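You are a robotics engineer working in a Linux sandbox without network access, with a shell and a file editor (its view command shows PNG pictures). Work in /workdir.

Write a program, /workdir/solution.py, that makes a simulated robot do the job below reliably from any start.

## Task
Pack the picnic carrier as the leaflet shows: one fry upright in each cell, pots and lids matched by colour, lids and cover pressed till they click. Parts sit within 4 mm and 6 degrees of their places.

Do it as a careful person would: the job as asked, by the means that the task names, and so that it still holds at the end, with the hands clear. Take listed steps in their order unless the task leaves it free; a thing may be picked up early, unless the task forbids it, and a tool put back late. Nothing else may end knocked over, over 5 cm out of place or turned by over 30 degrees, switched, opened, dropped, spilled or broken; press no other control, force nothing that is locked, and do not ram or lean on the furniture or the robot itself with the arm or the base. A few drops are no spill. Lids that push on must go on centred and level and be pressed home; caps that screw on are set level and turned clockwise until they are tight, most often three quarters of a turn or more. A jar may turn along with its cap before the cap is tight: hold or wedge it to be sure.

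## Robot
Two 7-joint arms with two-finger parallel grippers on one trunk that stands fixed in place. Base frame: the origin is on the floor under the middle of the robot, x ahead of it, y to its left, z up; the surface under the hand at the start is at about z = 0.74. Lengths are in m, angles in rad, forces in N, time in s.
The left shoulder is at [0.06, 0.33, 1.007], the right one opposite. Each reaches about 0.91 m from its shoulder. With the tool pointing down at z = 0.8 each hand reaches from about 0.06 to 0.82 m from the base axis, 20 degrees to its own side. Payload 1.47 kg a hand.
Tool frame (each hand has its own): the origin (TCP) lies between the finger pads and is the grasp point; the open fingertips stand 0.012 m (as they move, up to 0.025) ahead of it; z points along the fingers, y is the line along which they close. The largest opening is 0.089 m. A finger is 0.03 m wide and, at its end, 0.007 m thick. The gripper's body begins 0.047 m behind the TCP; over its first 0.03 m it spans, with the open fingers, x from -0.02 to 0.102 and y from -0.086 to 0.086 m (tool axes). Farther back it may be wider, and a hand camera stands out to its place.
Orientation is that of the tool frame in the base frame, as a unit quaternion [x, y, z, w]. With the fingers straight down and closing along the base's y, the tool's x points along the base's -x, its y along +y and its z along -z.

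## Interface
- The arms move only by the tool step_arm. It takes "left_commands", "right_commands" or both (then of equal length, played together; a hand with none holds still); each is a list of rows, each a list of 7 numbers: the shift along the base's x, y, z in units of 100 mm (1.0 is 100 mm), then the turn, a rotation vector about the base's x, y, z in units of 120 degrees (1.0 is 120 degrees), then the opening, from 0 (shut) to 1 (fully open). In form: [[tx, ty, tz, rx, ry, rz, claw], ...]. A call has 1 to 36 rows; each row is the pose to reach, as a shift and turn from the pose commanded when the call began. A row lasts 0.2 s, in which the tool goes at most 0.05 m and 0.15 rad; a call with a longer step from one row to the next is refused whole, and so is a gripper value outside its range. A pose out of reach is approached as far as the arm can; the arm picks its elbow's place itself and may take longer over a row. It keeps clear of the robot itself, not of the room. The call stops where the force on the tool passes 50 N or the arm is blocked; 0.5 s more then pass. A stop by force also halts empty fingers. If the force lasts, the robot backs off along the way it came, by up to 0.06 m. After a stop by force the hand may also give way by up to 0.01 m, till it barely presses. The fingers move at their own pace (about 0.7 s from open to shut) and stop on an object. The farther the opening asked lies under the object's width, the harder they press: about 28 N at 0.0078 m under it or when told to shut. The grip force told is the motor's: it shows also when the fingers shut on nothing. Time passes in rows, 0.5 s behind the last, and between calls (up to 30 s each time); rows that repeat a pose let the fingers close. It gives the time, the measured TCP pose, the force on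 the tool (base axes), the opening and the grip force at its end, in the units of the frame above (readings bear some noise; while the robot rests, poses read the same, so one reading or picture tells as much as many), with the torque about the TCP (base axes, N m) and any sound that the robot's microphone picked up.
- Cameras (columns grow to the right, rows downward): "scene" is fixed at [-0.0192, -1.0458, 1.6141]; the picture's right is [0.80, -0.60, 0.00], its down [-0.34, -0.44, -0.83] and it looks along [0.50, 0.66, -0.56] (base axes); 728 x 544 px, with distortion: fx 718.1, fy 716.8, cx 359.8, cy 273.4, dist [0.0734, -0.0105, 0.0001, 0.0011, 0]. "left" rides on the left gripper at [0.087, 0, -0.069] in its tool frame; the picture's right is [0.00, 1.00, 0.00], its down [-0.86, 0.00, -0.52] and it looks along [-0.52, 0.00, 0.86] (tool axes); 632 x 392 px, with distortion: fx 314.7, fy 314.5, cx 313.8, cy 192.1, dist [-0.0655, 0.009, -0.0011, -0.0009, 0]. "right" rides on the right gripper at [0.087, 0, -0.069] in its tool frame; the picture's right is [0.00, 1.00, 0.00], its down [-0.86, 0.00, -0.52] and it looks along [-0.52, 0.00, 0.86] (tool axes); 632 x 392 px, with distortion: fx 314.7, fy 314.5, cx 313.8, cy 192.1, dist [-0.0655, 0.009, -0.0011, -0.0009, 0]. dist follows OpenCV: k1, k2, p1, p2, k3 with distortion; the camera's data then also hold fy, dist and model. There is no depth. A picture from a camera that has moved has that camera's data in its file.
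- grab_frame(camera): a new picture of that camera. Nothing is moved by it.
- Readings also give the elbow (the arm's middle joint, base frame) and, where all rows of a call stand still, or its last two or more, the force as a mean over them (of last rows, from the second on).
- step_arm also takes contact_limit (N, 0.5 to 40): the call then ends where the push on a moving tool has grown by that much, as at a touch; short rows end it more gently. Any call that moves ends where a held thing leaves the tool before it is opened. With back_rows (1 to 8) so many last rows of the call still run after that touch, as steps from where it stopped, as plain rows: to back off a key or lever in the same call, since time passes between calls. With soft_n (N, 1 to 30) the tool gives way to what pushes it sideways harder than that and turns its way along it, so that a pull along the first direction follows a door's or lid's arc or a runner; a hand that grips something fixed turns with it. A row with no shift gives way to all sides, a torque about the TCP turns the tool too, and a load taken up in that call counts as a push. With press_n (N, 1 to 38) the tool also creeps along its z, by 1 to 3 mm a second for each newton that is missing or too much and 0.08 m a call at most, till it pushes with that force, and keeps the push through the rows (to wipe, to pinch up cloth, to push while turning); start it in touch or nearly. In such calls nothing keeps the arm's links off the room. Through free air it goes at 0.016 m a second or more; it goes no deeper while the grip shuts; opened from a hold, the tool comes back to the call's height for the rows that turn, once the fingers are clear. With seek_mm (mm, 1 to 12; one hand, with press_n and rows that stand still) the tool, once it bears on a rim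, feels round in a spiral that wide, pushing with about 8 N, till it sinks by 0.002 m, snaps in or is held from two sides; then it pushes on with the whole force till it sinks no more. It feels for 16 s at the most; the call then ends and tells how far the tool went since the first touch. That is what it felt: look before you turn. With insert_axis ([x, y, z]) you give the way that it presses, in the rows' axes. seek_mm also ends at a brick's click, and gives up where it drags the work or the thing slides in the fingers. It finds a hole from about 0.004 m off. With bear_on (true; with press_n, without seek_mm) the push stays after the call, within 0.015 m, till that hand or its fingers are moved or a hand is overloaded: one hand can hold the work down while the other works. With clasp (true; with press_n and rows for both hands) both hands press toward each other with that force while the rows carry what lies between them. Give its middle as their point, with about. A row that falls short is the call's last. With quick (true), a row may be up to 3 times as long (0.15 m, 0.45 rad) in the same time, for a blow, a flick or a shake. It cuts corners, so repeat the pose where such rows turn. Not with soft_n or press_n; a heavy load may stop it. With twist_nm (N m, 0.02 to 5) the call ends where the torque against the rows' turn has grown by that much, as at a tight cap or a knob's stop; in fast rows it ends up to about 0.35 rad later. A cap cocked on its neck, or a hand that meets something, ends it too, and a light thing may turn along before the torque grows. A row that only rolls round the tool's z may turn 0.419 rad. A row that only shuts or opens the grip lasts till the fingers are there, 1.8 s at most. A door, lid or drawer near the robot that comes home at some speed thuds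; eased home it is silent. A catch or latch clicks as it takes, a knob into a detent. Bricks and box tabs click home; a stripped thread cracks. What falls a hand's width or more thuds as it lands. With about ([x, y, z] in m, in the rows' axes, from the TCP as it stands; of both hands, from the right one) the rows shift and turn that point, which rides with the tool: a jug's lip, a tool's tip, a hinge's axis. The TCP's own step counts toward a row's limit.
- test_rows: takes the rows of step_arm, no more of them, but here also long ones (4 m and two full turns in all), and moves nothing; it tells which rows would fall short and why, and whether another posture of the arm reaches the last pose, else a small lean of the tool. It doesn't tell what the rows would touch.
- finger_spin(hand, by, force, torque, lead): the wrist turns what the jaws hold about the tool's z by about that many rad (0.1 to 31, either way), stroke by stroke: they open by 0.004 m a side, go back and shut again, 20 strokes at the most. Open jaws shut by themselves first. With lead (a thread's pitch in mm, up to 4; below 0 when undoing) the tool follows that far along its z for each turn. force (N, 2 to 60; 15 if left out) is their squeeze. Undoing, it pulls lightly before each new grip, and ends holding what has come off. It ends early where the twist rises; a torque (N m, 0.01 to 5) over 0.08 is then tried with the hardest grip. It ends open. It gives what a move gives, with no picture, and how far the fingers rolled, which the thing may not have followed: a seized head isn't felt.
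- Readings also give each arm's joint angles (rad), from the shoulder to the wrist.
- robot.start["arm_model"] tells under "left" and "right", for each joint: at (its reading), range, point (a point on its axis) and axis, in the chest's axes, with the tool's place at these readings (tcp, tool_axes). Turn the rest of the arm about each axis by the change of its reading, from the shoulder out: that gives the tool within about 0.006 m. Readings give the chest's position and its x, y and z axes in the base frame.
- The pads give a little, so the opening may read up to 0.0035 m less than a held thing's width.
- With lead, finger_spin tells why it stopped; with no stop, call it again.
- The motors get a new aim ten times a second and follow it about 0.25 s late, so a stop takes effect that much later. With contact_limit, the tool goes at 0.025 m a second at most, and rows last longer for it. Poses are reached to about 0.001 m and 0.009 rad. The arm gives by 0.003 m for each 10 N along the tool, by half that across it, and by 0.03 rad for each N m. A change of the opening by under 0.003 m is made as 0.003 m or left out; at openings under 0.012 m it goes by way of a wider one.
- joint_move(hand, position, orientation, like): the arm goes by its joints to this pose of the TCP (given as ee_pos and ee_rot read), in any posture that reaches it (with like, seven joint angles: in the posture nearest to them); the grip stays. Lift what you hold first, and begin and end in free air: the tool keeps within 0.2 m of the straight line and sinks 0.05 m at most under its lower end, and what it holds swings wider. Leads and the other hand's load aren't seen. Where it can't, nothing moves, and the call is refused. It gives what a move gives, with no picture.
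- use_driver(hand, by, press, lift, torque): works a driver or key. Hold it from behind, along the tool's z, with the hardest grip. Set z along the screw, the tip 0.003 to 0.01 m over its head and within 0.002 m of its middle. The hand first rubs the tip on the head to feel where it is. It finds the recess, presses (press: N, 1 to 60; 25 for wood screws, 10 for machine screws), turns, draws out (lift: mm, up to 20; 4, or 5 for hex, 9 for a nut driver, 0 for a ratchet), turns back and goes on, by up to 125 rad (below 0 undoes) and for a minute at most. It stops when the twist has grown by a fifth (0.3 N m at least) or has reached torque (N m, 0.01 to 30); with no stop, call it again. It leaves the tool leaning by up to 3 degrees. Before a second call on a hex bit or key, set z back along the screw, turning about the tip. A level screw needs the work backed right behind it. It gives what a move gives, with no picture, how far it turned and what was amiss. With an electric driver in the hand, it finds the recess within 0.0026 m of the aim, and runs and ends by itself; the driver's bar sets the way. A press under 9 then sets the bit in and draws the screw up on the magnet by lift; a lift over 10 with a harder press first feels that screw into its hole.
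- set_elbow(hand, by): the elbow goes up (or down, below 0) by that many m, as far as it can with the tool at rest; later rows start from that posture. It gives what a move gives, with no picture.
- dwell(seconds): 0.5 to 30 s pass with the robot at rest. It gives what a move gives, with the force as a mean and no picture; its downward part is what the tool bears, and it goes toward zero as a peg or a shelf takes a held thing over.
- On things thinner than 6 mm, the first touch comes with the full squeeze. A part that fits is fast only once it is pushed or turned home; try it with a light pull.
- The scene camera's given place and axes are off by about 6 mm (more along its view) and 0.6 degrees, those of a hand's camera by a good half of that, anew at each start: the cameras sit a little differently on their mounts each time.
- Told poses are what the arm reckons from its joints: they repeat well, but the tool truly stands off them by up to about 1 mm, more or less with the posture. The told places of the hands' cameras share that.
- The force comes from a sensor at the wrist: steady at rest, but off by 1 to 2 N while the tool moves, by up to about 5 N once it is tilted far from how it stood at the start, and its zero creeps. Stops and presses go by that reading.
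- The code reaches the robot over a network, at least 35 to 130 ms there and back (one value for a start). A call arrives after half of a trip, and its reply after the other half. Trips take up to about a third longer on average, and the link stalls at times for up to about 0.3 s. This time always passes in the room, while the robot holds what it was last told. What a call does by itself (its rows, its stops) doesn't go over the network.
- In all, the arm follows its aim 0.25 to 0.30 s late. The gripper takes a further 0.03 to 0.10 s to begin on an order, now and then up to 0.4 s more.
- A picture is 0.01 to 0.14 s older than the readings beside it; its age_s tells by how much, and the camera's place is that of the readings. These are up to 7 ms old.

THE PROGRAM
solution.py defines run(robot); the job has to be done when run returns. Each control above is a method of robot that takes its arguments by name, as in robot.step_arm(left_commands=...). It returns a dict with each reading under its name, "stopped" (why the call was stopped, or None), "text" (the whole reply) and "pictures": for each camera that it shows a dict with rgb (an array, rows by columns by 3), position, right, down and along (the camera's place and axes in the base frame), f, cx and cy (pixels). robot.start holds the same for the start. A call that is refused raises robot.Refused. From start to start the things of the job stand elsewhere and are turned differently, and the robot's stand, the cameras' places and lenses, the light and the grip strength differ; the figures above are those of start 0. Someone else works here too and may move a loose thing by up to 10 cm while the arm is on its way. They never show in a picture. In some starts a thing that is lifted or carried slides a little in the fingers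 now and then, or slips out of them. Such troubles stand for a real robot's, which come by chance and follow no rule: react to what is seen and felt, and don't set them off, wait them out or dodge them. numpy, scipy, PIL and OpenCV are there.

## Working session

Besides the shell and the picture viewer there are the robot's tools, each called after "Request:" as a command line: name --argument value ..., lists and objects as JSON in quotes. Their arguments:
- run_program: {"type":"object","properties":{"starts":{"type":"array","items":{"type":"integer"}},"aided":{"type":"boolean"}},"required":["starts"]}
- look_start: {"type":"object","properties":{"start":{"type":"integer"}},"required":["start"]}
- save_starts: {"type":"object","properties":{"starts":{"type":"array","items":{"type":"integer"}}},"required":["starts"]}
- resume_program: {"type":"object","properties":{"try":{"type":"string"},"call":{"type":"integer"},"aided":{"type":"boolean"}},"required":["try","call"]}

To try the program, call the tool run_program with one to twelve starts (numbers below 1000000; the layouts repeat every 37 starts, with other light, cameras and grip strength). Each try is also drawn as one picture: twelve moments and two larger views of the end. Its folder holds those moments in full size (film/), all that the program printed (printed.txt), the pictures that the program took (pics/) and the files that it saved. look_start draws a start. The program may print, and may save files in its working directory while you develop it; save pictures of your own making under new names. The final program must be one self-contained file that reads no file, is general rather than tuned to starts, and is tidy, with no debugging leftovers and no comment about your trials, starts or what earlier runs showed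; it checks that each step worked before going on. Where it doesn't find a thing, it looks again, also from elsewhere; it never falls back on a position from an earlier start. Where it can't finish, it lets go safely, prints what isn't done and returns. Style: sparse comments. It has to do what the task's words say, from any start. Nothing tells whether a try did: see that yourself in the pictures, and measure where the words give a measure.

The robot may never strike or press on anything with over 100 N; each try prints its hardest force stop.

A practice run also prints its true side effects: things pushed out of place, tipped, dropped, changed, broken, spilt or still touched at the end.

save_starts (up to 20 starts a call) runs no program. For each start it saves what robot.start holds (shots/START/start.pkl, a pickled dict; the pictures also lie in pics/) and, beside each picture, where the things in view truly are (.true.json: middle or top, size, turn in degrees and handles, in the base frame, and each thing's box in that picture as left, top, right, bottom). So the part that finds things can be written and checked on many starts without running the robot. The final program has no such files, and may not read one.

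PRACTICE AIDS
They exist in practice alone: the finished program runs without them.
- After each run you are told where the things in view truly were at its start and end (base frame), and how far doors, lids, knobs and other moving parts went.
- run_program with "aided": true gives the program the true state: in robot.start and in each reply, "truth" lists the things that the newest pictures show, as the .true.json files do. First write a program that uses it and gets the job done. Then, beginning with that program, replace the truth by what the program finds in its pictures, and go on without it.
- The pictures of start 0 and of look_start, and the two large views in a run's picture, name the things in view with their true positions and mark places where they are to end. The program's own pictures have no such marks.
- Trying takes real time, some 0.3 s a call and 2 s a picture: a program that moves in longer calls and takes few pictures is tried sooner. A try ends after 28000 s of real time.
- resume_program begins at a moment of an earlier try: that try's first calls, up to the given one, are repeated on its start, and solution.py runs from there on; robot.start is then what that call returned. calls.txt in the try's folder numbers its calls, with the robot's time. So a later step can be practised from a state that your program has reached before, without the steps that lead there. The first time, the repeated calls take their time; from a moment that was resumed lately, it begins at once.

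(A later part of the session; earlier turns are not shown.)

```bash
cd /workdir; cat src/30_arm.py src/40_plan.py
```

```text
# ---------------------------------------------------------------- arms

def tool(x, y, z, yaw, lean=0.0):
    """A tool pose with the camera toward yaw, leaning so that the camera rises."""
    return pose(x, y, z, yaw, -lean) @ pose(roll=180)


class Arm:
    POSTURE = np.array([-0.2, -0.7, 0, 2.4, 0, 1.5, -0.2])

    def __init__(self, robot, side):
        self.robot, self.side, self.sign = robot, side, 1 if side == "left" else -1
        self.shoulder, self.rest = np.array([60.0, 330 * self.sign, 1007]), tool(330, 400 * self.sign, 1060, 0)
        self.grey, self.floor, self.shunned = None, TABLE, []
        self.wish, self.hold, self.clicks = SPAN, 0.0, 0
        self.load = self.grasp = self.origin = None
        self.read(robot.start)
        self.aim = self.T
        self.camera = inv(self.T) @ camera_pose(robot.start["pictures"][side])

    def read(self, reply):
        def get(key):
            return np.array(reply[f"{self.side}_{key}"], float)

        self.T = pose(*get("ee_pos") * 1000)
        self.T[:3, :3] = Rotation.from_quat(get("ee_rot")).as_matrix()
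        self.width, self.joints = float(get("opening")) * 1000, get("joint angles")
        self.stopped, self.force = reply.get("stopped") or "", get("wrist_force")
        self.clicks += any(line.startswith("heard") and ("snap" in line or "click" in line)
                           for line in reply.get("text", "").splitlines())
        if self.load and self.width < 0.45 * self.hold:
            thing, self.load = self.load, None
            thing.lose()
            self.aim = self.T
            raise Trouble(f"the {thing.name} left the fingers")

    def look(self, haze=0.0):
        self.read(self.robot.dwell(seconds=0.5))
        return View(self.robot.grab_frame(camera=self.side)["pictures"][self.side], self, haze)

    def azimuth(self, points):
        return np.arctan2(points[..., 1] - self.shoulder[1], points[..., 0] - self.shoulder[0])

    def slack(self, tools):
        """How much farther the arm could stretch at these tool poses."""
        z = tools[..., :3, 2]
        flange = tools[..., :3, 3] - 246.7 * z - self.shoulder
        along = (flange * z).sum(-1)
        return 648.8 - np.hypot(along, norm(flange - along[..., None] * z, axis=-1) - 76)

    def bearing(self, tools):
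        """The camera's bearing from straight outward; the wrist cannot roll through 180 degrees."""
        x, z = tools[..., :3, 0], tools[..., :3, 2]
        level = x[..., :2] + z[..., :2] * (x[..., 2] / (1 - z[..., 2]))[..., None]
        return (np.arctan2(level[..., 1], level[..., 0]) - self.azimuth(tools[..., :3, 3]) + np.pi) % (2 * np.pi) - np.pi

    def strain(self, tools):
        """How awkward tool poses are; infinite where they are out of reach."""
        slack = np.minimum(self.slack(tools), self.slack(pose(z=45) @ tools) + 4)
        bearing, lean = np.degrees(abs(self.bearing(tools))), np.degrees(np.arccos(np.clip(-tools[:, 2, 2], -1, 1)))
        cost = (lean / 30) ** 2 + (np.maximum(bearing - 100, 0) / 35) ** 2
        cost += (np.maximum(30 - slack, 0) / 15) ** 2 + (np.maximum(slack - 340, 0) / 50) ** 2
        for T in self.shunned:
            near = norm(tools[:, :3, 3] - T[:3, 3], axis=1) < 70
            cost += 4 * near * (norm(tools[:, :3, :3] - T[:3, :3], axis=(1, 2)) < 0.6)
        return np.where((slack > 5) & (slack < 430) & (bearing < 150) & (abs(tools[:, 2, 1]) < 0.45), cost, np.inf)

    def within_reach(self, T, slack=6):
        inward = -np.array([np.cos(self.azimuth(T[:3, 3])), np.sin(self.azimuth(T[:3, 3]))])
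        for _ in range(4):
            T = shifted(T, *inward * max(slack - self.slack(T), 0))
        return T

    def coordinates(self, T):
        """Place, swing of the tool from straight down, and unwound yaw."""
        axis, bearing = np.cross((0, 0, -1), T[:3, 2]), self.bearing(T)
        if T is self.T and abs(bearing) > 2.7:
            bearing += 2 * np.pi * round((self.sign * self.joints[6] - bearing) / (2 * np.pi))
        swing = axis[:2] / max(norm(axis), 1e-9) * np.arctan2(norm(axis), -T[2, 2])
        return np.r_[T[:3, 3], swing, bearing + self.azimuth(T[:3, 3])]

    @staticmethod
    def posed(c):
        T = tool(*c[:3], np.degrees(c[5]))
        T[:3, :3] = rot([c[3], c[4], 0]) @ T[:3, :3]
        return T

    def steps(self, poses, step, turn=0.13):
        """The way through the poses in steps no longer than given."""
        way = [self.coordinates(self.T)]
        for goal in map(self.coordinates, poses):
            change = goal - way[-1]
            count = int(max(norm(change[:3]) / step, (norm(change[3:5]) + abs(change[5])) / turn)) + 1
            way += list(np.linspace(way[-1], goal, count + 1)[1:])
        return [self.posed(c) for c in way[1:]]

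    def commands(self, poses):
        rows = [[*(T - self.aim)[:3, 3] / 100, *rotvec(T @ inv(self.aim)) / np.radians(120), self.wish / SPAN] for T in poses]
        return {f"{self.side}_commands": np.array(rows).tolist()}

    def can(self, *poses):
        """Whether the arm could go through the poses."""
        ways = (self.steps(poses, 40 * k, 0.13 * k) for k in range(1, 30))
        way = next(way for way in ways if len(way) <= 36)
        try:
            return "short" not in self.robot.test_rows(**self.commands(way))["text"]
        except self.robot.Refused:
            return False

    def play(self, poses, **options):
        try:
            self.read(self.robot.step_arm(**self.commands(poses), **options))
        except self.robot.Refused as refusal:
            self.aim = self.T
            raise Trouble(f"move refused: {refusal}") from None
        # Rows count from the commanded pose, which stands off the measured one while the tool pushes.
        push = -self.force @ (poses[-1] - self.T)[:3, 3] / max(gap(poses[-1], self.T, 0), 1)
        self.aim = poses[-1] if push > 4 and not self.stopped else self.T

    def go(self, *poses, step=45.0, touch=None):
        """Move through the poses. With touch (N), stop at a push that strong and return True."""
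        way, limit = self.steps(poses, step), {"contact_limit": touch} if touch else {}
        way += way[-1:] * 2
        while way:
            count = len(way) if len(way) <= 24 else 22
            self.play(way[:count], **limit)
            if "left the tool" in self.stopped:
                way = self.steps(way[np.argmin([gap(T, self.T, 140) for T in way]):], step)
            elif touch and (self.stopped or self.aim is not self.T):
                return True
            elif self.stopped or gap(self.T, way[count - 1], 60) > 9:
                self.shunned.append(way[-1])
                raise Trouble(f"the {self.side} arm did not get there. {self.stopped}")
            else:
                way = way[count:]
        return False

    def grip(self, opening):
        self.wish = min(opening, SPAN)
        self.play([self.aim] * 2)

    @property
    def twisted(self):
        return max(abs(self.joints[2]), abs(self.joints[4])) > 0.7

    def unwind(self):
        """At rest, bring the joints back to their usual posture."""
        if abs(self.joints - self.POSTURE).max() > 0.5:
            place = {"position": (self.rest[:3, 3] / 1000).tolist(),
                     "orientation": Rotation.from_matrix(self.rest[:3, :3]).as_quat().tolist()}
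            with suppress(self.robot.Refused):
                self.read(self.robot.joint_move(hand=self.side, like=self.POSTURE.tolist(), **place))
                self.aim = self.T

    def aiming(self, point, bearing, lean, distance, aside=0):
        """A tool pose whose camera has a point ahead of it."""
        T = tool(0, 0, 0, np.degrees(self.azimuth(np.array(point))) + bearing, lean)
        return self.within_reach(shifted(T, *(point - apply(T @ self.camera, [aside, 0, distance]))), 25)


# ---------------------------------------------------------------- planning

CORNER, CELLS = np.array([100, -850]), (1100, 1700)


def cells_of(points):
    return tuple(np.clip(points[..., k] - CORNER[k] + 0.5, 0, CELLS[k] - 1).astype(np.int32) for k in (0, 1))


def widen(image, margin):
    for k in range(margin):
        image = cv2.dilate(image, cv2.getStructuringElement(cv2.MORPH_RECT if k % 2 else cv2.MORPH_CROSS, (3, 3)))
    return image


class Relief:
    """Heights of what stands on the table, on a 1 mm grid and widened by several margins."""

    def __init__(self, things, ground):
        height = np.zeros(CELLS, np.float32)
        for chunk in sorted((c for shape, T in things for c in shape.chunks(T)), key=lambda c: c[:, 2].max()):
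            hull = cv2.convexHull(np.round((chunk[:, 1::-1] - CORNER[::-1]) * 8).astype(np.int32))
            cv2.fillConvexPoly(height, hull, chunk[:, 2].max(), shift=3)
        self.maps = {0: np.maximum(height, ground)}
        for last, margin in ((0, 2), (2, 5), (5, 12)):
            self.maps[margin] = widen(self.maps[last], margin - last)

    def rise(self, tools, cloud, margin):
        """How far each tool pose would have to rise for a cloud on the tool to clear everything."""
        points = (tools[..., :3, :3] @ cloud.T).swapaxes(-1, -2) + tools[..., None, :3, 3]
        return (self.maps[margin][cells_of(points)] - points[..., 2]).max(-1)


@cache
def hand(opening, spacing=1):
    """Point clouds of the fingers and of the rest of the hand."""
    parts = gripper(opening)
    return (np.vstack([skin(p, spacing * (6 if k % 3 == 2 else 3)) for k, p in enumerate(parts[:6])]),
            np.vstack([skin(p, spacing * 9) for p in parts[6:]]))


Grips = namedtuple("Grips", "width tools costs")
Spot = namedtuple("Spot", "pose cost seat drop", defaults=(0.0, None, 0.0))
Stop = namedtuple("Stop", "cost tool opening spot")
Plan = namedtuple("Plan", "cost arm width pick place")


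def pinches(shape, width, half, z0, z1, at=np.eye(4), cost=0.0, least=4.0):
    """Grips, in a shape's frame, that close along y on the patch |x| < half, z0 < z < z1 of the frame at."""
    patch = lattice(np.linspace(-half, half, int(half) + 1), [0], np.linspace(z0, z1, int(z1 - z0) + 1))
    weight, depth = apply(inv(at), shape.centre), tip_depth(width)
    tools, costs = [], []
    for pitch in range(0, 360, 15):
        R = pose(pitch=pitch)
        x, _, z = (patch @ R[:3, :3]).T
        wx, _, wz = weight @ R[:3, :3]
        for tip, side in product(z.min() + np.array([4, 5.5, 7, 8.3, 10, 12, 15, 18, 22, 27]), wx + np.arange(-48, 49, 3)):
            inset = np.minimum(tip - z, 15 - abs(x - side))
            if inset.max() > least - 0.01:
                touched = inset > 0
                lever = np.hypot(x[touched].mean() - wx, 0.3 * (z[touched].mean() - wz))
                tools.append(at @ R @ pose(side, 0, tip - depth))
                costs.append(cost + 14 / inset.max() + 4 / np.sqrt(touched.sum() + 1) + (lever / 22) ** 2
                             + (tip - z.min()) / 60 + abs(x[touched].mean() - side) / 20)
    return Grips(width, np.array(tools), np.array(costs))


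def nips(width, half, at):
    """Grips with the very tips on two edges of a plate that lies in the xy plane of the frame at."""
    ways = list(product((0, 180), (-60, -45, -30, 30, 45, 60), np.linspace(8 - half, half - 8, 7)))
    tools = [at @ pose(pitch=side) @ pose(x, 0, -0.2, pitch=lean) @ pose(15 * np.sign(lean), 0, -tip_depth(width))
             for side, lean, x in ways]
    return Grips(width, np.array(tools), np.array([9 + (x / 25) ** 2 for _, _, x in ways]))


@cache
def grips_of(shape):
    across, along = pose(yaw=90), pose(0, 31, 31, roll=90)
    if shape in POTS.values():
        return [pinches(shape, 43.5, 0, 25, 41)]
    if shape in LIDS.values():
        return [pinches(shape, 50.4, 0, 1, 11)]
    if shape in DIVIDERS:
        ends = [nips(62, 25, pose(z=25, roll=90) @ across)] if shape is SHORT else []
        return [pinches(shape, 2.8, shape.half[0], 0, 50), nips(50, shape.half[0], pose(z=25, roll=90)), *ends]
    if shape is SHAKER:
        return [pinches(shape, 34, 0, 2, 65)]
    if shape is FRY:
        return [pinches(shape, 19.3, 7.5, 5, 71, least=6.5)]
    if shape is ICE:
        return [pinches(shape, 20.2, 24, 3, 59), pinches(shape, 54, 7, 3, 59, across, 1), pinches(shape, 62, 24, 24, 38, along, 1)]
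    if shape is COVER:
        return [pinches(shape, 15.5, 36, 84, 103), pinches(shape, 77, 5, 84, 103, across, 2)]
    walls = [pinches(shape, 5, 47, 5, 50, pose(y=s * 31.8)) for s in (-1, 1)]
    walls += [pinches(shape, 5, 30, 5, 50, pose(x=s * 48.3) @ across, 1) for s in (-1, 1)]
    return [*walls, pinches(shape, 69, 48, 3, 49)]


def pokes():
    """Poses of the shut fingers whose lowest edge is 3 mm over the origin."""
    leans = [(yaw, lean) for yaw in range(0, 360, 15) for lean in (0, 12, 24, 36)]
    tools = [tool(0, 0, 3, yaw, lean) @ pose(15 * (lean > 0), 0, -tip_depth(0)) for yaw, lean in leans]
    return Grips(0.0, np.array(tools), np.array([lean / 12 for _, lean in leans]))


POKES = pokes()


def variants(shape, spots):
    """The spots in all the turns that look alike."""
    return [spot._replace(pose=spot.pose @ twin) for spot in spots for twin in shape.twins]


def carried(T, spots):
    return [spot._replace(pose=T @ spot.pose) for spot in spots]


class Stops:
    """The tool poses at which grips meet a thing at one of several spots; they keep clear of its shape, if given."""

    def __init__(self, arm, shape, grips, spots, relief, gaps):
        self.shape, self.width, self.spots, self.relief, self.gaps = shape, grips.width, spots, relief, gaps
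        poses = np.array([spot.pose for spot in spots]).reshape(-1, 4, 4)
        self.grip, self.spot = np.nonzero(grips.tools[:, :3, 2] @ poses[:, 2, :3].T < -0.48)
        self.tools = poses[self.spot] @ grips.tools[self.grip]
        self.costs = arm.strain(self.tools) + np.array([spot.cost for spot in spots])[self.spot]
        self.costs += 0.15 * abs(arm.bearing(self.tools) - arm.bearing(arm.T))
        for cloud, margin in zip(hand(round(self.width), 99), (0, 5)):
            fine = np.isfinite(self.costs)
            self.costs[fine] += np.where(relief.rise(self.tools[fine], cloud, margin) > -1.5 - margin, np.inf, 0)
        self.bounds = np.full(len(grips.tools), np.inf)
        np.minimum.at(self.bounds, self.grip, self.costs)

    def crowding(self, T, at, opening):
        fingers, body = hand(round(opening))
        fingers = np.vstack([fingers, hand(round(self.width), 2)[0]])
        if self.relief.rise(T, fingers, 0) > -1.5 or self.relief.rise(T, body, 5) > -5:
            return np.inf
        whole = np.vstack([*hand(round(opening), 2), hand(round(self.width) + 3, 2)[0] + (0, 0, 1.5)])
        above = T[:3, 3] + 1e6 * (at[:3, 2] if at[2, 2] > 0.9 else UP)
        if self.shape and self.shape.hides(at, apply(T, whole), above, clear=True).any():
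            return np.inf
        return np.dot([self.relief.rise(T, fingers, 2) > -1.5, self.relief.rise(T, fingers, 5) > -1.5,
                       self.relief.rise(T, body, 12) > -12], [2, 0.6, 1.2])

    def best(self, grip):
        best = Stop(np.inf, None, None, None)
        for i in sorted(np.nonzero((self.grip == grip) & np.isfinite(self.costs))[0], key=self.costs.__getitem__):
            for k, spare in enumerate(self.gaps):
                if self.costs[i] + k < best.cost:
                    opening, spot = float(np.clip(self.width + spare, 13 * (spare > 0), SPAN)), self.spots[self.spot[i]]
                    cost = self.costs[i] + k + self.crowding(self.tools[i], spot.pose, opening)
                    best = Stop(cost, self.tools[i], opening, spot) if cost < best.cost else best
        return best


WIDE, NARROW = (15, 9), (9, 5)


def best_plan(arms, shape, starts, goals, relief):
    """The best way to take a shape at one of the starts to one of the goals; arms maps each arm to a cost."""
    trials, best = [], Plan(np.inf, None, None, None, None)
    starts, goals = variants(shape, starts), variants(shape, goals)
    for arm, grips in product(arms, grips_of(shape)):
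        pick = Stops(arm, shape, grips, starts, relief, WIDE)
        usable = np.nonzero(np.isfinite(pick.bounds))[0]
        place = Stops(arm, shape, Grips(grips.width, grips.tools[usable], None), goals, relief, NARROW)
        trials += [(cost + pick.bounds[g] + place.bounds[k], cost, arm, pick, g, place, k)
                   for k, (g, cost) in enumerate(zip(usable, grips.costs[usable] + arms[arm]))]
    for bound, cost, arm, pick, g, place, k in sorted(trials, key=lambda t: t[0])[:1200]:
        if bound >= best.cost:
            break
        last = place.best(k)
        first = pick.best(g) if cost + pick.bounds[g] + last.cost < best.cost else None
        if first and cost + first.cost + last.cost < best.cost:
            best = Plan(cost + first.cost + last.cost, arm, pick.width, first, last)
    return best


def slides(points, taken, longest):
    """Level shifts that bring none of the points onto more of what is taken than they are on now."""
    shifts = [length * side for length in range(20, longest, 10) for side in SIDES]
    return [s for s in shifts if all(taken[cells_of(points + s * k)].sum() <= taken[cells_of(points)].sum()
                                     for k in np.linspace(0, 1, 15))]


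def route(arm, goal, relief, cloud, cruise):
    """Poses on an arch over everything between the tool and its goal, with the cloud no lower than cruise midway."""
    start, end = arm.coordinates(arm.T), arm.coordinates(goal)
    length = norm(end[:2] - start[:2])
    share = np.linspace(0, 1, int(max(length / 20, (abs(end[5] - start[5]) + norm(end[3:5] - start[3:5])) / 0.12)) + 2)
    tools = np.array([arm.posed(start + (end - start) * s) for s in share])
    for _ in range(3):
        low = np.array([apply(T, cloud)[:, 2].min() for T in tools])
        midway = np.where(np.minimum(share, 1 - share) * length > 70, cruise - low, 0)
        need = tools[:, 2, 3] + np.maximum.reduce([relief.rise(tools, cloud, 12) + 12, midway, 0 * low])
        tools[:, 2, 3] = arch(need)
        tools = np.array([arm.within_reach(T, 4) for T in tools])
    return [*tools, goal]


def arch(heights):
    """The lowest concave curve over the heights."""
    out, index = heights.copy(), np.arange(len(heights))
    for i, j in combinations(index, 2):
        out[i:j] = np.maximum(out[i:j], np.interp(index[i:j], (i, j), heights[[i, j]]))
    return out
```

```bash
cd /workdir; cat src/50_scene.py; cat dev/hooks.py
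```

```text
# ---------------------------------------------------------------- the things on the table

WORKSPACE = 300, 1020, -650, 650
FOUND = 0.45


class Thing:
    """A thing whose pose is kept relative to what carries it; seats are its places in its home's frame."""

    def __init__(self, name, shape, home=None, seats=(), entry=26, drops=(0,)):
        self.name, self.shape, self.home, self.seats, self.entry, self.drops = name, shape, home, seats, entry, drops
        self.carrier = self.local = self.seat = self.last = None
        self.askew = False

    @property
    def T(self):
        if self.carrier is None:
            return self.local
        return None if (T := self.carrier.T) is None else T @ self.local

    @property
    def centre(self):
        return apply(self.T, self.shape.centre)

    def put(self, T, carrier=None, seat=None, askew=False):
        self.local = T if carrier is None else inv(carrier.T) @ T
        self.carrier, self.seat, self.askew = carrier, seat, askew

    def lose(self):
        self.last = self.last if self.T is None else self.centre
        self.put(None)

    def astray(self):
        """Whether a fry stands too far from the middle of its cell, or too much turned."""
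        off = inv(self.seats[self.seat]) @ self.local
        return norm(off[:2, 3]) > 2.9 or abs((heading(off) + 45) % 90 - 45) > 5

    def rides(self, other):
        return self is other or isinstance(self.carrier, Thing) and self.carrier.rides(other)


def around(point, reach):
    return point[0] - reach, point[0] + reach, point[1] - reach, point[1] + reach


class Scene:
    """Where everything is, as far as the pictures tell."""

    def __init__(self):
        self.base, self.leaflet = Thing("base", BASE), Thing("leaflet", LEAFLET)
        self.tray, self.rack = Thing("tray", TRAY), Thing("rack", RACK)
        self.pots = [Thing(f"{c} pot", POTS[c], self.base, [pose(x, 37, 6)]) for c, x in RINGS.items()]
        self.lids = [Thing(f"{c} lid", LIDS[c], pot, [pose(z=34)], 14, [3]) for c, pot in zip(RINGS, self.pots)]
        self.shaker = Thing("shaker", SHAKER, self.base, [pose(53.5, -40.5, 6)])
        self.ice = Thing("ice pack", ICE, self.base, [pose(53.5, -3.5, 6)])
        self.holder = Thing("holder", HOLDER, self.base, [pose(-30, -27.5, 6)])
        self.long = Thing("long divider", LONG, self.holder, [pose(z=4)], 52)
        grooves = [pose(x, 0, 4, 90) for x in (-16.5, 16.5)]
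        self.shorts = [Thing("short divider", SHORT, self.holder, grooves, 56, [10, 14, 18]) for _ in grooves]
        cells = [pose(x, y, 4) for x in (0, -33, 33) for y in (-16.5, 16.5)]
        self.fries = [Thing("fry", FRY, self.holder, cells, 57, [0, 4, 8]) for _ in cells]
        self.cover = Thing("cover", COVER, self.base, [pose(z=16)], 19, [2])
        self.parts = [*self.pots, *self.lids, self.shaker, self.ice, self.holder, self.long, *self.shorts,
                      *self.fries, self.cover]
        self.things = [self.base, self.leaflet, self.tray, self.rack, *self.parts]
        self.floor = TABLE
        self.bare = self.clutter = np.zeros(CELLS, bool)

    def others(self, thing=None):
        """Shapes and poses of everything but a thing and what it carries."""
        return [(t.shape, t.T) for t in self.things if t.T is not None and not t.rides(thing)]

    def model(self, thing):
        """A thing's shape with what sits firmly in it, and the loose things that it carries."""
        riders = [t for t in self.parts if t is not thing and t.T is not None and t.rides(thing)]
        firm = [t for t in riders if t.shape not in (FRY, *DIVIDERS)]
        shape = thing.shape.joined([(t.shape, inv(thing.T) @ t.T) for t in firm]) if firm else thing.shape
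        return shape, [(t.shape, t.T) for t in riders if t not in firm]

    def relief(self, without=None):
        return Relief(self.others(without), np.float32(self.floor) + np.float32(100) * self.clutter)

    def find(self, thing, views, area, rests=None, floor=0.0, loose=False, beat=0.0):
        """Search an area for a thing; returns how well it was seen, or 0 if no better than beat."""
        stances = [thing.shape.resting(rest, self.floor + floor) for rest in rests or thing.shape.rests[:1]]
        T, q = search(self.model(thing)[0], views, self.others(thing), area, stances, loose, self.bare)
        if q < max(beat, 0.52 if thing is self.base else 0.36 if thing is self.cover else FOUND):
            return 0.0
        thing.put(T, askew=loose)
        return q

    def relocate(self, thing, views, area):
        """Search for a thing that may have fallen, onto the table, onto something else or into its place."""
        q = self.find(thing, views, area, thing.shape.rests)
        for floor in (8, 22, 38, 54, 75) if q < 0.7 else ():
            q = self.find(thing, views, around(thing.last, 130), thing.shape.rests, floor, True, q + 0.05) or q
        places = [(spot.pose, thing.home, spot.seat) for spot in self.goals(thing, [0])]
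        places += [(spot.pose, self.rack, None) for spot in self.slots(thing)]
        for place, carrier, seat in places:
            spread = freedom((3, 3, 4), (5, 5, 5 if thing.shape.spin else 0))
            T, better = fit(thing.shape, place, best_views(thing.shape, place, views), self.others(thing), spread)
            if better > max(q, FOUND):
                q = better
                thing.put(T, carrier, seat if apart(thing.shape, T, place) < 7 else None)
        return q

    def find_all(self, views):
        """Look for everything that has no pose yet; returns what is still missing."""
        for thing in (self.leaflet, self.cover, self.tray, self.holder, self.rack, self.ice, self.shaker,
                      *self.pots, *self.lids):
            if thing.T is None:
                self.find(thing, views, WORKSPACE)
        for fry in self.fries if self.tray.T is not None else ():
            if fry.T is None and self.find(fry, views, around(self.tray.centre, 115), floor=12.5):
                fry.put(fry.T, self.tray)
        if self.long.T is None and self.rack.T is not None:
            def support(T):
                at = T @ pose(0, 40, 6)
                return fit(LONG, at, best_views(LONG, at, views), self.others(), freedom((0.3, 2, 1), (0, 0, 1), at))[1]

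            self.rack.put(max((self.rack.T @ twin for twin in RACK.twins), key=support))
            for divider, y in zip((self.long, *self.shorts), (40, 0, -40)):
                divider.put(self.rack.T @ pose(0, y, 6), self.rack)
        return [thing for thing in self.things if thing.T is None]

    def chart(self, views):
        """Map the bare table top, and what stands on it without being part of the job."""
        xs, ys = (CORNER[k] + np.arange(2, CELLS[k], 4) for k in (0, 1))
        grid = np.stack(np.meshgrid(xs, ys, self.floor, indexing="ij"), -1)[:, :, 0]
        plain = np.zeros(grid.shape[:2], bool)
        for view in views:
            uv = view.project(grid)
            plain |= (view.lookup(view.colour("table", 1), uv) > 128) & view.sees(uv)
        known = widen(Relief(self.others(), np.float32(0)).maps[12][2::4, 2::4], 5) > 0
        deep = np.nonzero(plain[:, abs(ys - self.base.T[1, 3]) < 300].mean(1) > 0.2)[0]
        wide = np.nonzero(plain[deep].mean(0) > 0.2)[0]
        top = np.zeros(plain.shape, np.uint8)
        top[deep[0] + 2:deep[-1], wide[0] + 2:wide[-1] - 2] = 1
        bare = top * cv2.morphologyEx((plain | known).astype(np.uint8), cv2.MORPH_CLOSE, np.ones((3, 3)))
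        clutter = cv2.morphologyEx(top - bare, cv2.MORPH_OPEN, np.ones((7, 7)))
        self.bare, self.clutter = (np.kron(m, np.ones((4, 4), np.uint8)) > 0 for m in (bare, clutter))

    def refit(self, thing, views, shift=6.0, turn=4.0, least=0.8 * FOUND):
        """Adjust a thing's pose to the pictures; returns how well they show it there, or 0."""
        (shape, loose), start = self.model(thing), thing.shape.levelled(thing.T)
        if thing.carrier is self.rack:
            start, spread = thing.T, freedom((3, 2, 0.5), (3, 0, 2), self.rack.T)
        elif thing.seat is not None:
            spread = freedom((shift, shift, 0), (0, 0, turn))
        elif thing.askew:
            start, spread = thing.T, freedom(shift, 2 * turn)
        else:
            spread = freedom((shift, shift, 0.8), (0.3, 0.3, turn))
            if abs(apply(start, shape.corners)[:, 2].min() - self.floor) < 4:
                start = shape.resting(start, self.floor)
        T, q = fit(shape, start, views, self.others(thing) + loose, spread)
        if q < least:
            return 0.0
        thing.put(T, thing.carrier, thing.seat, thing.askew)
        return q

    def stands(self, fry, view):
        """Refit a fry to a picture from straight above; returns whether it shows the fry standing."""
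        def refit(end, start):
            return *fit(end, start, [view], others, freedom((6, 6, 0), (0, 0, 14))), end

        foot, others, eye = pose(*fry.centre - 38 * UP, heading(fry.T)), self.others(fry), view.T[:3, 3]
        found = sorted((refit(end, foot @ twin) for end in FRY_ENDS for twin in end.twins), key=lambda f: f[1])
        T, q, _ = max((refit(end, T) for T, _, end in found[-4:]), key=lambda f: f[1])
        beside = eye + (apply(T, circle(15.5, 75)) - eye) * 1.14
        spill = view.lookup(view.colour("gold", 1), view.project(beside)) * view.visible(beside, others)
        if q < 0.5 or spill.mean() > 0.22 * 255:
            return False
        fry.put(T, fry.carrier, fry.seat)
        return True

    def shown(self, thing, views):
        """The largest share of a thing's outline that one of the pictures should show."""
        points = apply(thing.T, thing.shape.corners[thing.shape.corners[:, 2] > 2])
        return max(view.visible(points, self.others(thing)).mean() for view in views)

    def follow(self, thing, views):
        """Refit a thing, or find where it has been moved to; returns how well it was seen, or 0."""
        q = self.refit(thing, views)
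        if q > 0.52 or thing.askew:
            return q
        height = apply(thing.T, thing.shape.corners)[:, 2].min() - self.floor
        axes = [2] if not thing.shape.spin else [0, 1, 2]
        rest = max(thing.shape.rests, key=lambda rest: -norm(rest[2, axes] - thing.T[2, axes]))
        for floor in [height, 0] if height > 4 else [0]:
            q = self.find(thing, views, around(thing.centre, 125), [rest], floor, beat=q + 0.1) or q
        return q

    def update(self, views, point, reach=230):
        """Bring the things that stand on the table near a point up to date."""
        for thing in self.things:
            if thing.carrier is None and thing.T is not None and thing is not self.leaflet:
                if norm(thing.centre[:2] - point[:2]) < reach and self.shown(thing, views) > 0.7:
                    self.follow(thing, views)

    def starts(self, thing):
        """Where a thing can be gripped; a divider in its rack gives way by tilting, a fallen fry by rolling."""
        T = thing.T
        if thing.carrier is self.rack and T[2, 2] > 0.9:
            return [Spot(T @ pose(z=44, roll=tilt) @ pose(z=-44), 3 * (tilt != 0) + (tilt / 5) ** 2)
                    for tilt in range(-24, 25, 4)]
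        if thing.shape is FRY and thing.askew:
            return [Spot(T), Spot(T @ pose(yaw=-np.degrees(np.arctan2(T[2, 0], T[2, 1]))))]
        return [Spot(T)]

    def goals(self, thing, drops=None):
        """Where a thing may be let go in its home; the inner cells are best filled first."""
        taken = [other.seat for other in self.parts if other is not thing and other.seats is thing.seats]
        return [Spot(thing.home.T @ seat @ pose(z=drop), 0.08 * (drop - thing.drops[0]) + 0.8 * (k > 1), k, drop)
                for k, seat in enumerate(thing.seats) if k not in taken for drop in drops or thing.drops]

    def slots(self, thing):
        """The places in the rack that are free for a thing."""
        free = [y for y in (-40, 0, 40) if thing.shape in DIVIDERS
                and not intrudes(LONG, self.rack.T @ pose(0, y, 6), self.others(thing), RACK)]
        return [Spot(self.rack.T @ thing.shape.set_at(pose(pitch=pitch), 0, y, 6), abs(pitch) / 45)
                for y in free for pitch in (0, 90, -90, 180)]

    def parking(self, thing):
        """Where a thing can be put down and gripped anew."""
        if thing.shape in DIVIDERS:
            return self.slots(thing)
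        free = self.bare & (self.relief(thing).maps[0] < self.floor + 1)
        room = cv2.distanceTransform(free.astype(np.uint8), cv2.DIST_L2, 5)[::10, ::10] - norm(thing.shape.half[:2])
        xs, ys = np.meshgrid(*(CORNER[k] + np.arange(0, CELLS[k], 10) for k in (0, 1)), indexing="ij")
        spots = []
        for x, y in (thing.T[:2, 3], (500, 0)):
            merit = np.minimum(room, 70) - 0.15 * np.hypot(xs - x, ys - y) - 1e3 * (room < 14)
            i = np.unravel_index(merit.argmax(), merit.shape)
            for rest in thing.shape.rests if merit[i] > -500 else ():
                for yaw in range(0, 360, 45) if thing.shape.spin or abs(rest[2, 2]) < 0.5 else [0]:
                    spots.append(Spot(thing.shape.set_at(pose(yaw=yaw) @ rest, xs[i], ys[i], self.floor)))
        return spots




# ================================================================ DEV HOOKS
import time as _time, pickle as _pickle, traceback as _tb, sys as _sys
np.set_printoptions(suppress=True)
_LOG = open('log.txt', 'w'); _META = []; _N = [0]; _T0 = _time.time(); _TRUTH = [None]; _JOB = [None]; _TROUBLES = []
VERBOSE = True; MAX_TROUBLE = 7; STOP_AFTER = None
class _Abort(BaseException): pass
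def _log(*a): _LOG.write('[%d %.0fs] ' % (_N[0], _time.time() - _T0) + ' '.join(map(str, a)) + '\n'); _LOG.flush()
_print = print
def print(t):
    _log('TROUBLE' if isinstance(t, Trouble) else 'SAY', t); _print(_N[0], str(t)[:70])
    if isinstance(t, Trouble):
        _TROUBLES.append(t)
        if len(_TROUBLES) >= MAX_TROUBLE: raise _Abort()
def _show(T): return 'None' if T is None else '(%.1f %.1f %.1f yaw %.1f tilt %.1f)' % (*T[:3, 3], np.degrees(np.arctan2(T[1, 0], T[0, 0])), min(angle(T[:3, 2], np.array([0, 0, 1.])), 999))
def _name(shape):
    shape = shape.members[0][0]
    return next((k for k, v in globals().items() if v is shape), None) or shape.colour + ('pot' if shape in POTS.values() else 'lid')
def _lean(arm, T): return 'lean %.0f bear %.0f slack %.0f' % (np.copysign(angle(T[:3, 2], np.array([0, 0, -1.])), T[2, 0]), np.degrees(arm.bearing(T)), arm.slack(T))
class _Robot:
    def __init__(s, r): s.r = r; s.start = r.start; s.Refused = r.Refused
    def __getattr__(s, k):
        def f(**kw):
            _N[0] += 1
            try: out = getattr(s.r, k)(**kw)
            except s.Refused as e: _log('  REFUSED', k, str(e)[:200]); raise
            if out.get('truth'): _TRUTH[0] = out['truth']
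            if k == 'test_rows' and 'short' in out['text']: _log('  test:', out['text'][:200])
            if k in ('step_arm', 'joint_move'):
                d = kw.get('hand') or ('left' if 'left_commands' in kw else 'right')
                _log('    step' if k == 'step_arm' else '  joint_move', d[0], len(kw.get(d + '_commands', '')), (np.array(out[d + '_ee_pos']) * 1000).round(1), 'F', out[d + '_wrist_force'], 'w', out[d + '_opening'], 'q', np.round(out[d + '_joint angles'], 1), (out['stopped'] or '')[:90], *[l[:150] for l in out['text'].split('\n') if l.startswith('heard') or 'short' in l])
            return out
        return f
_look = Arm.look
def look(s, haze=0.0):
    v = _look(s, haze)
    v.n = _N[0]
    _META.append(dict(n=v.n, haze=haze, load=s.load and s.load.name, side=s.side, tool=v.tool, opening=v.opening, truth=_TRUTH[0], q=s.joints, things=[(t.name, _name(t.shape), t.T) for t in _JOB[0].things]))
    return v
Arm.look = look
_FITS = []
def _err(shape, U):
    c = min((np.array(t['centre']) * 1000 - apply(U, shape.centre) for t in _TRUTH[0] or [] if 'centre' in t), key=norm, default=None)
    return -c if c is not None and norm(c) < 15 else None
def _keep(who, shape, T, U, q, views, others, spread):
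    _FITS.append(dict(who=who, n=_N[0], shape=_name(shape), members=[(_name(s), t) for s, t in shape.members[1:]], T=T, U=U, q=q, views=[v.n for v in views], others=[(_name(s), t) for s, t in others], spread=spread, err=_err(shape, U), err0=_err(shape, T)))
_fit = fit
def fit(shape, T, views, others, spread):
    U, q = _fit(shape, T, views, others, spread)
    who = _sys._getframe(1).f_code.co_qualname
    if 'stands' in who: _log('    placing end q %.2f' % q) if q > 0.55 else None
    who = 'grip' if 'check_grip' in who else 'refit' if who == 'Scene.refit' else None
    if who:
        R = views[-1].tool[:3, :3].T if who == 'grip' else np.eye(3); e = _err(shape, U)
        _log('   ', who, _name(shape), 'q %.2f' % q, 'd', (R @ (apply(U, shape.centre) - apply(T, shape.centre))).round(1), 'r', (R @ np.degrees(rotvec(U @ inv(T)))).round(1), '' if e is None else 'err ' + str((R @ e).round(1)))
        _keep(who, shape, T, U, q, views, others, spread)
    return U, q
_search = search
def search(shape, views, others, area, stances, *a):
    T, q = _search(shape, views, others, area, stances, *a)
    _log('   search', _name(shape), len(views), len(stances), 'q %.2f' % q, _show(T))
    if T is not None: _keep('search', shape, T, T, q, best_views(shape, T, views), others, None)
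    return T, q
def _wrap(cls, name, before=None, after=None):
    f = getattr(cls, name, None)
    if f is None: return
    def g(s, *a, **k):
        if before: _log(before(s, *a, **k))
        t = _time.time()
        out = f(s, *a, **k)
        if after: _log(after(s, out, *a, **k), '%.1fs' % (_time.time() - t))
        return out
    setattr(cls, name, g)
def _plan(p): return '%s cost %.1f w %.0f pick[%.1f %s open %.0f] place[%.1f %s open %.0f seat %s drop %s]' % (p.arm.side, p.cost, p.width, p.pick.cost, _lean(p.arm, p.pick.tool), p.pick.opening, p.place.cost, _lean(p.arm, p.place.tool), p.place.opening, p.place.spot.seat, p.place.spot.drop) + (' PARK ' + _show(p.place.spot.pose) if p.place.spot.seat is None else '')
def _packed(s, o, t):
    if STOP_AFTER and STOP_AFTER in t.name: raise _Abort()
    return 'PACKED %s %s' % (t.name, o)
_wrap(Job, 'pack', lambda s, t: 'PACK ' + t.name + ' ' + _show(t.T), _packed)
_wrap(Job, 'choose', None, lambda s, o, t: '  plan ' + _plan(o))
_wrap(Job, 'take', None, lambda s, o, *a: '  took w %.1f q %s' % (o.arm.width, o.arm.joints.round(1)))
_wrap(Job, 'placing', None, lambda s, o, a, *r: '   placing ' + ('NONE' if o.tool is None else '%.1f %s seat %s drop %s' % (o.cost, _lean(a, o.tool), o.spot.seat, o.spot.drop)))
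_wrap(Job, 'descend', None, lambda s, o, a, *r: '   descend short %.1f' % o)
_wrap(Job, 'insert', None, lambda s, o, *r: '  insert %s' % o)
_wrap(Job, 'press', None, lambda s, o, t, f: '  press %d proud %.1f clicks %s' % (f, o, [a.clicks for a in s.arms]))
def _true(s, t):
    if not _TRUTH[0] or t.T is None or t.seat is None: return ''
    def near(x, key): return min((u for u in _TRUTH[0] if 'centre' in u and key in u['name']), key=lambda u: norm(np.array(u['centre']) * 1000 - x.centre), default=None)
    a, h = near(t, t.name.split()[-1] if t.shape is not FRY else 'zucch'), near(t.home, t.home.name.split()[-1])
    if a is None or h is None: return ''
    d = (np.array(a['centre']) - h['centre']) * 1000; c = t.home.T[:3, :3] @ (apply(t.seats[t.seat], t.shape.centre) - t.home.shape.centre)
    return 'TRUE off %s yaw %.0f tilt %s' % ((d - c).round(1), (a['yaw'] - h['yaw'] + 45) % 90 - 45 if t.shape.spin else 0, a.get('tilt'))
_wrap(Job, 'inspect', None, lambda s, o, t: '  inspect %s %.2f local %s %s' % (t.name, o, _show(t.local), _true(s, t)))
_wrap(Job, 'straighten', None, lambda s, o, t: 'STRAIGHT %s astray %s' % (o, o and t.astray()))
_wrap(Job, 'recover', lambda s, t: 'RECOVER ' + t.name, lambda s, o, t: 'RECOVERED ' + _show(t.T))
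_wrap(Job, 'draw_near', None, lambda s, o: 'DRAWN base ' + _show(s.base.T))
_wrap(Job, 'survey', None, lambda s, o: 'SURVEY floors %s base %s missing %s' % (np.round([a.floor for a in s.arms], 1), _show(s.base.T), [t.name for t in s.things if t.T is None]))
_init = Job.__init__
def init(s, robot): _init(s, robot); _JOB[0] = s
Job.__init__ = init
_run = run
def run(robot):
    try: _run(_Robot(robot))
    except _Abort: _log('ABORT')
    except Exception: _log(_tb.format_exc()); _print(_tb.format_exc()[-500:])
    j = _JOB[0]
    cv2.imwrite('chart.png', (j.bare * 100 + j.clutter * 255 + (j.relief().maps[0] > j.floor + 1) * ~j.clutter * 80).astype(np.uint8)[::-2, ::-2])
    _pickle.dump(dict(meta=_META, fits=_FITS, cameras={a.side: a.camera for a in j.arms}, floors={a.side: a.floor for a in j.arms}, grey={a.side: a.grey for a in j.arms}, bare=np.packbits(j.bare), clutter=np.packbits(j.clutter)), open('dev.pkl', 'wb'))
    _log('END')
# ---- drop injection (practice only): INJECT = {name part: probability}
INJECT = {}; _RNG = np.random.default_rng(int(abs(_time.time() * 1000)) % 100000); _DONE = {}; ROWS = (6, 30); ONCE = 1
_lift = Job.lift
def lift(s, thing):
    spot = _lift(s, thing); a = thing.carrier; a._left = None
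    p = next((v for k, v in INJECT.items() if k in thing.name), 0)
    if _DONE.get(id(thing), 0) < 1:
        _DONE[id(thing)] = 1
        if _RNG.random() < p: a._left = int(_RNG.integers(*ROWS)) - 5
    return spot
Job.lift = lift
_play = Arm.play
def play(s, poses, **o):
    left = getattr(s, '_left', None)
    if s.load and left is not None:
        if o: left = 0; poses = [s.aim] * 3
        if left < len(poses):
            s._left = None; poses = (list(poses) + poses[-1:] * 3)[:left + 3]; c = s.commands(poses)
            for r in list(c.values())[0][left:]: r[6] = min(1.0, (s.width + 9) / SPAN)
            _log('INJECT', s.load.name, 'row', left); r = s.robot.step_arm(**c); thing, s.load = s.load, None; s.read(r); s.load = thing; s.aim = s.T
            return _play(s, [s.aim] * 2)
        s._left -= len(poses)
    return _play(s, poses, **o)
Arm.play = play
def GO_ON(limit=5):
    global MAX_TROUBLE
    MAX_TROUBLE = 999; pack = Job.pack; pr = globals()['print']
    class Skip(Exception): pass
    def p(s, t):
        n0 = len(_TROUBLES)
        def pr2(x):
            pr(x)
            if len(_TROUBLES) - n0 > limit: raise Skip()
        if t.home.T is None or t.home is not s.base and t.home.seat is None or getattr(t, '_failed', 0): return True
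        globals()['print'] = pr2
        try: ok = pack(s, t)
        except Skip: ok = False
        except Exception: _log(_tb.format_exc()); ok = False
        globals()['print'] = pr
        if not ok:
            _log('FAILED', t.name); t._failed = 1; s.retreat()
            for a in s.arms:
                if a.load: a.load.lose(); a.load = None; a.grip(SPAN)
        return True
    Job.pack = p; st = Job.straighten
    Job.straighten = lambda s, f: f.seat is None or st(s, f) or True
    dn = Job.draw_near; Job.draw_near = lambda s: s.holder.seat is not None and dn(s)
_wrap(Job, 'drag', lambda s, t: 'DRAG ' + t.name + ' ' + _show(t.T))
def UNTIL(word):
    pack = Job.pack
    def p(s, t):
        if word in t.name: raise _Abort()
        return pack(s, t)
    Job.pack = p
```

```bash
cd /workdir; sed -n 1,270p src/60_job.py
```

```text
# ---------------------------------------------------------------- the job

def cloud_of(arm):
    """Points on the hand and on what it holds, in the tool frame."""
    cloud = [*hand(round(arm.width), 2), hand(round(arm.width if arm.load else arm.wish), 2)[0]]
    if arm.load:
        low, high = arm.load.shape.centre - arm.load.shape.half, arm.load.shape.centre + arm.load.shape.half
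        box = [(low[0], high[0], low[1], high[1], z) for z in (low[2], high[2])]
        cloud.append(apply(arm.load.local, skin(box, 9)))
    return np.vstack(cloud)


def over(T, other):
    """T at the height of another pose."""
    return shifted(T, z=other[2, 3] - T[2, 3])


class Job(Scene):
    def __init__(self, robot):
        super().__init__()
        self.arms = [Arm(robot, "left"), Arm(robot, "right")]
        self.active = None

    # moving

    def use(self, arm):
        if self.active is not arm:
            self.park()
        self.active, self.floor = arm, arm.floor

    def handy(self, point):
        """Put the arm to use that is best placed to look at a point."""
        arm = min(self.arms, key=lambda a: (not a.load, norm(point - a.shoulder) - 80 * (a is self.active)))
        self.use(arm)
        return arm

    def park(self):
        if arm := self.active:
            try:
                self.travel(arm, arm.rest)
            except Trouble as trouble:
                print(trouble)
            arm.unwind()
            self.active = None

    def retreat(self):
        """Get clear after a mishap."""
        if arm := self.active:
            with suppress(Trouble):
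                self.back_off(arm, min(25, self.floor + 250 - arm.T[2, 3]))
            if arm.twisted:
                self.park()

    def clear_of(self, arm, T):
        """The pose T, raised until the hand and its load are clear of everything."""
        relief = self.relief(arm.load)
        for _ in range(2):
            T = arm.within_reach(shifted(T, z=max(relief.rise(T, cloud_of(arm), 12) + 12, 0)), 4)
        return T

    def rise(self, arm):
        clear = self.clear_of(arm, arm.T)
        if clear[2, 3] > arm.T[2, 3] + 2:
            arm.go(arm.within_reach(shifted(arm.T, z=min(40, clear[2, 3] - arm.T[2, 3])), 2), clear, step=20)

    def travel(self, arm, goal):
        """Rise clear of everything and move over it to a clear pose at or above the goal."""
        self.rise(arm)
        goal, cruise = self.clear_of(arm, goal), self.floor + (20 if arm.load else 115)
        if gap(arm.T, goal) > 3:
            arm.go(*route(arm, goal, self.relief(arm.load), cloud_of(arm), cruise), step=30 if arm.load else 45)

    def descend(self, arm, T, touch, slow=6):
        """Go straight down to T until something is touched; returns how far short of T the tool stopped."""
        height = max(arm.T[2, 3] - T[2, 3], 0)
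        if gap(arm.T, over(T, arm.T)) > 3:
            arm.go(arm.within_reach(over(T, arm.T), 1), step=20)
        heights = [height, *np.arange(height, slow, -5), *np.arange(min(slow, height), 0, -2), 0]
        arm.go(*(arm.within_reach(shifted(T, z=h), 1) for h in heights), step=8, touch=touch)
        return arm.T[2, 3] - T[2, 3]

    def back_off(self, arm, height):
        arm.go(arm.within_reach(shifted(arm.T, z=height), 1), step=12)

    # looking

    def look(self, arm):
        """A picture, without the haze of the clear cover once that lies between the camera and the base."""
        return arm.look(0.35 * (self.cover.carrier is not None))

    def sweep_table(self, shift=0):
        self.park()
        views = []
        for arm in self.arms:
            for x, y in (540, 380), (720, 350), (720, 40), (540, 70):
                T = tool(0, 0, 0, 0, 31)
                point = np.array([x - shift, (y + 2 * shift) * arm.sign, TABLE])
                arm.go(arm.within_reach(shifted(T, *(point - apply(T @ arm.camera, [0, 0, 410])))))
                views.append(arm.look())
            arm.grey = table_grey(views[-4:]) if arm.grey is None else arm.grey
            arm.go(arm.rest)
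            arm.unwind()
        return views

    def survey(self):
        for arm in self.arms[::-1]:
            arm.go(shifted(arm.T, z=max(1050 - arm.T[2, 3], 0)), arm.rest)
            arm.unwind()
        views = self.sweep_table()
        if not self.find(self.base, views, WORKSPACE):
            views += self.sweep_table(50)
            if not self.find(self.base, views, WORKSPACE):
                raise Trouble("the base is not to be seen")
        self.find(self.leaflet, views, WORKSPACE)
        for arm in self.arms:
            self.use(arm)
            close = []
            for bearing, lean, distance, aside in ((110, 0, 250, 70), (20, 20, 300, -120), (0, 10, 300, 120),
                                                   (-80, 0, 230, -60), (-145, 0, 280, 0)):
                self.travel(arm, arm.aiming(self.base.centre, arm.sign * bearing, lean, distance, arm.sign * aside))
                close.append(arm.look())
            T, _ = calibrate(arm, close, self.base.T, [])
            self.base.put(T)
            arm.floor = T[2, 3]
        for view in views:
            view.cache.clear()
        self.floor = np.mean([arm.floor for arm in self.arms])
        self.find(self.leaflet, views, WORKSPACE)
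        if self.find_all(views):
            views += self.sweep_table(50)
            for thing in self.find_all(views):
                thing.last = self.base.centre
        self.chart(views)

    def circle(self, point, distance=280, arm=None):
        """Pictures of a point from three sides."""
        arm, views = arm or self.handy(point), []
        for bearing in sorted((-100, 0, 100), reverse=bool(arm.bearing(arm.T) > 0)):
            self.travel(arm, arm.aiming(np.r_[point[:2], self.floor + 20], bearing, 0 if bearing else 5, distance))
            if not arm.load and arm.wish < SPAN:
                arm.grip(SPAN)
            views.append(self.look(arm))
        return views

    def recover(self, thing):
        """Find a thing that is not where it was thought to be."""
        for wide in False, True:
            views = self.sweep_table() if wide else self.circle(thing.last)
            self.update(views, thing.last)
            if self.relocate(thing, views, WORKSPACE if wide else around(thing.last, 190)):
                return
        raise Trouble(f"the {thing.name} is not to be seen")

    def check_home(self, home, view):
        """Refit what a thing is to go into."""
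        whole = self.base if home.rides(self.base) else home
        if not self.follow(whole, [view]):
            if not self.follow(whole, self.circle(whole.centre, 330)):
                raise Trouble(f"the {whole.name} is not to be seen")
        elif home is not whole:
            self.refit(home, [view], 1.2, 1.2, 0.7)

    def check_upright(self, fry, arm):
        """Whether a fry is seen standing, from straight above."""
        for bearing in 0, 30, -30:
            centre = fry.centre
            T = tool(0, 0, 0, np.degrees(arm.azimuth(centre)) + bearing, 20)
            self.travel(arm, shifted(T, *centre + 185 * UP - (T @ arm.camera)[:3, 3]))
            view = arm.look()
            if fry.seat is not None:
                self.check_home(fry.home, view)
            if norm(fry.centre - centre) < 10 and self.stands(fry, view):
                return True
        return False

    def check_grip(self, arm, view):
        """Refit the held thing, which may have slid in the fingers; returns whether it is seen there."""
        def refit(*spread):
            return fit(thing.shape, start, [view], self.others(thing), freedom(*spread))

        thing, start = arm.load, arm.T @ arm.grasp
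        if thing.shape is FRY:
            T, q = refit((0.5, 0.5, 4), (4, 0, 0), start, apply(start, FRY.centre) - apply(arm.T, (0, 0, 20)))
        else:
            T, q = refit((1.3, 0.6, 1.3), (0.6, 1.5, 0.6), arm.T)
            slid, better = refit((12, 0.6, 12), (0.6, 22, 0.6), arm.T) if q < 0.7 else (T, q)
            if better > max(q + 0.22, 0.45):
                T, q, arm.grasp = slid, better, inv(arm.T) @ slid
        thing.put(T if q > 0.3 else start, arm)
        return q > 0.3 or thing.shape is not FRY

    # handling

    def choose(self, thing):
        """The best way to move a thing: home if it can be, else to where it can be gripped anew."""
        arms = {arm: 0.8 * (arm is not self.active) for arm in self.arms}
        relief, starts, goals = self.relief(thing), self.starts(thing), self.goals(thing)
        best = best_plan(arms, thing.shape, starts, goals, relief)
        least = best.cost - 8
        for spot in self.parking(thing) if least > 10 else ():
            there = best_plan(arms, thing.shape, starts, [spot], relief)
            if there.cost < least and apart(thing.shape, spot.pose, thing.T) > 15:
                onward = best_plan(arms, thing.shape, [spot], goals, relief).cost
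                aimless = 100 + angle(spot.pose[:3, 2], goals[0].pose[:3, 2]) + 20 * RANDOM.random()
                if there.cost + min(onward, aimless) < least:
                    best, least = there, there.cost + min(onward, aimless)
        if best.arm is None:
            if thing.seat is None:
                self.drag(thing)
            raise Trouble(f"no grip on the {thing.name}")
        return best

    @staticmethod
    def vantage(thing, T):
        """A pose behind a grip from which the camera sees the thing well."""
        if T[2, 0] < -0.1 or T[2, 0] > 0.6:
            T = tool(*thing.centre, heading(T), 30 * (T[2, 0] > 0))
        return T @ pose(z=apply(inv(T), thing.centre)[2] - 55 - 1.1 * thing.shape.radius)

    def study(self, thing, arm, vantage):
        """Look at a thing from close by; returns whether it was where it was thought to be."""
        views, before = [], thing.T
        if thing.shape is FRY and abs(before[2, 2]) > 0.98 and self.check_upright(thing, arm):
            return True
        if thing.askew:
            views += self.circle(thing.centre, 200, arm)
        elif thing.carrier is self.rack:
            self.travel(arm, min((vantage @ pose(y=y) for y in (-75, 75)), key=lambda T: -arm.slack(T)))
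            views.append(arm.look())
        self.travel(arm, vantage)
        views.append(arm.look())
        self.update(views, arm.T[:3, 3])
        if thing.seat is not None:
            self.check_home(thing.home, views[-1])
        elif not self.follow(thing, views):
            thing.lose()
            raise Trouble(f"the {thing.name} is not where it was")
        return apart(thing.shape, before, thing.T) < 12

    def take(self, thing, choose):
        """Look at a thing and grip it by the plan that choose gives."""
        seen = None
        for attempt in range(8):
            plan = choose(thing)
            arm, pick, place = plan.arm, plan.pick.tool, plan.place.tool
            if attempt == 0 and arm.twisted:
                self.park()
            self.use(arm)
            self.rise(arm)
            vantage, lifted, lowering = (arm.within_reach(T, 4) for T in (
                self.vantage(thing, pick), shifted(pick, z=60), shifted(place, z=60)))
            if not arm.can(vantage, lifted, pick, lifted, lowering, place):
                arm.shunned.append(place if arm.can(vantage, lifted, pick) else pick)
                if arm.twisted:
                    self.park()
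                continue
            arm.wish = plan.pick.opening
            if seen is arm:
                break
            seen = arm if self.study(thing, arm, vantage) else None
        else:
            raise Trouble(f"no way to the {thing.name}")
        self.travel(arm, pick)
        if self.descend(arm, pick, 5, 2) > 2:
            arm.shunned.append(pick)
            raise Trouble(f"something is in the way of the {thing.name}")
        if thing.shape in DIVIDERS and plan.width > 10:
            # Feel for what it lies on, and leave room for the tips to advance as they close.
            self.descend(arm, shifted(pick, z=-9), 2, 9)
            self.back_off(arm, (tip_depth(arm.width) - tip_depth(plan.width)) * pick[2, 2] - 0.7)
```

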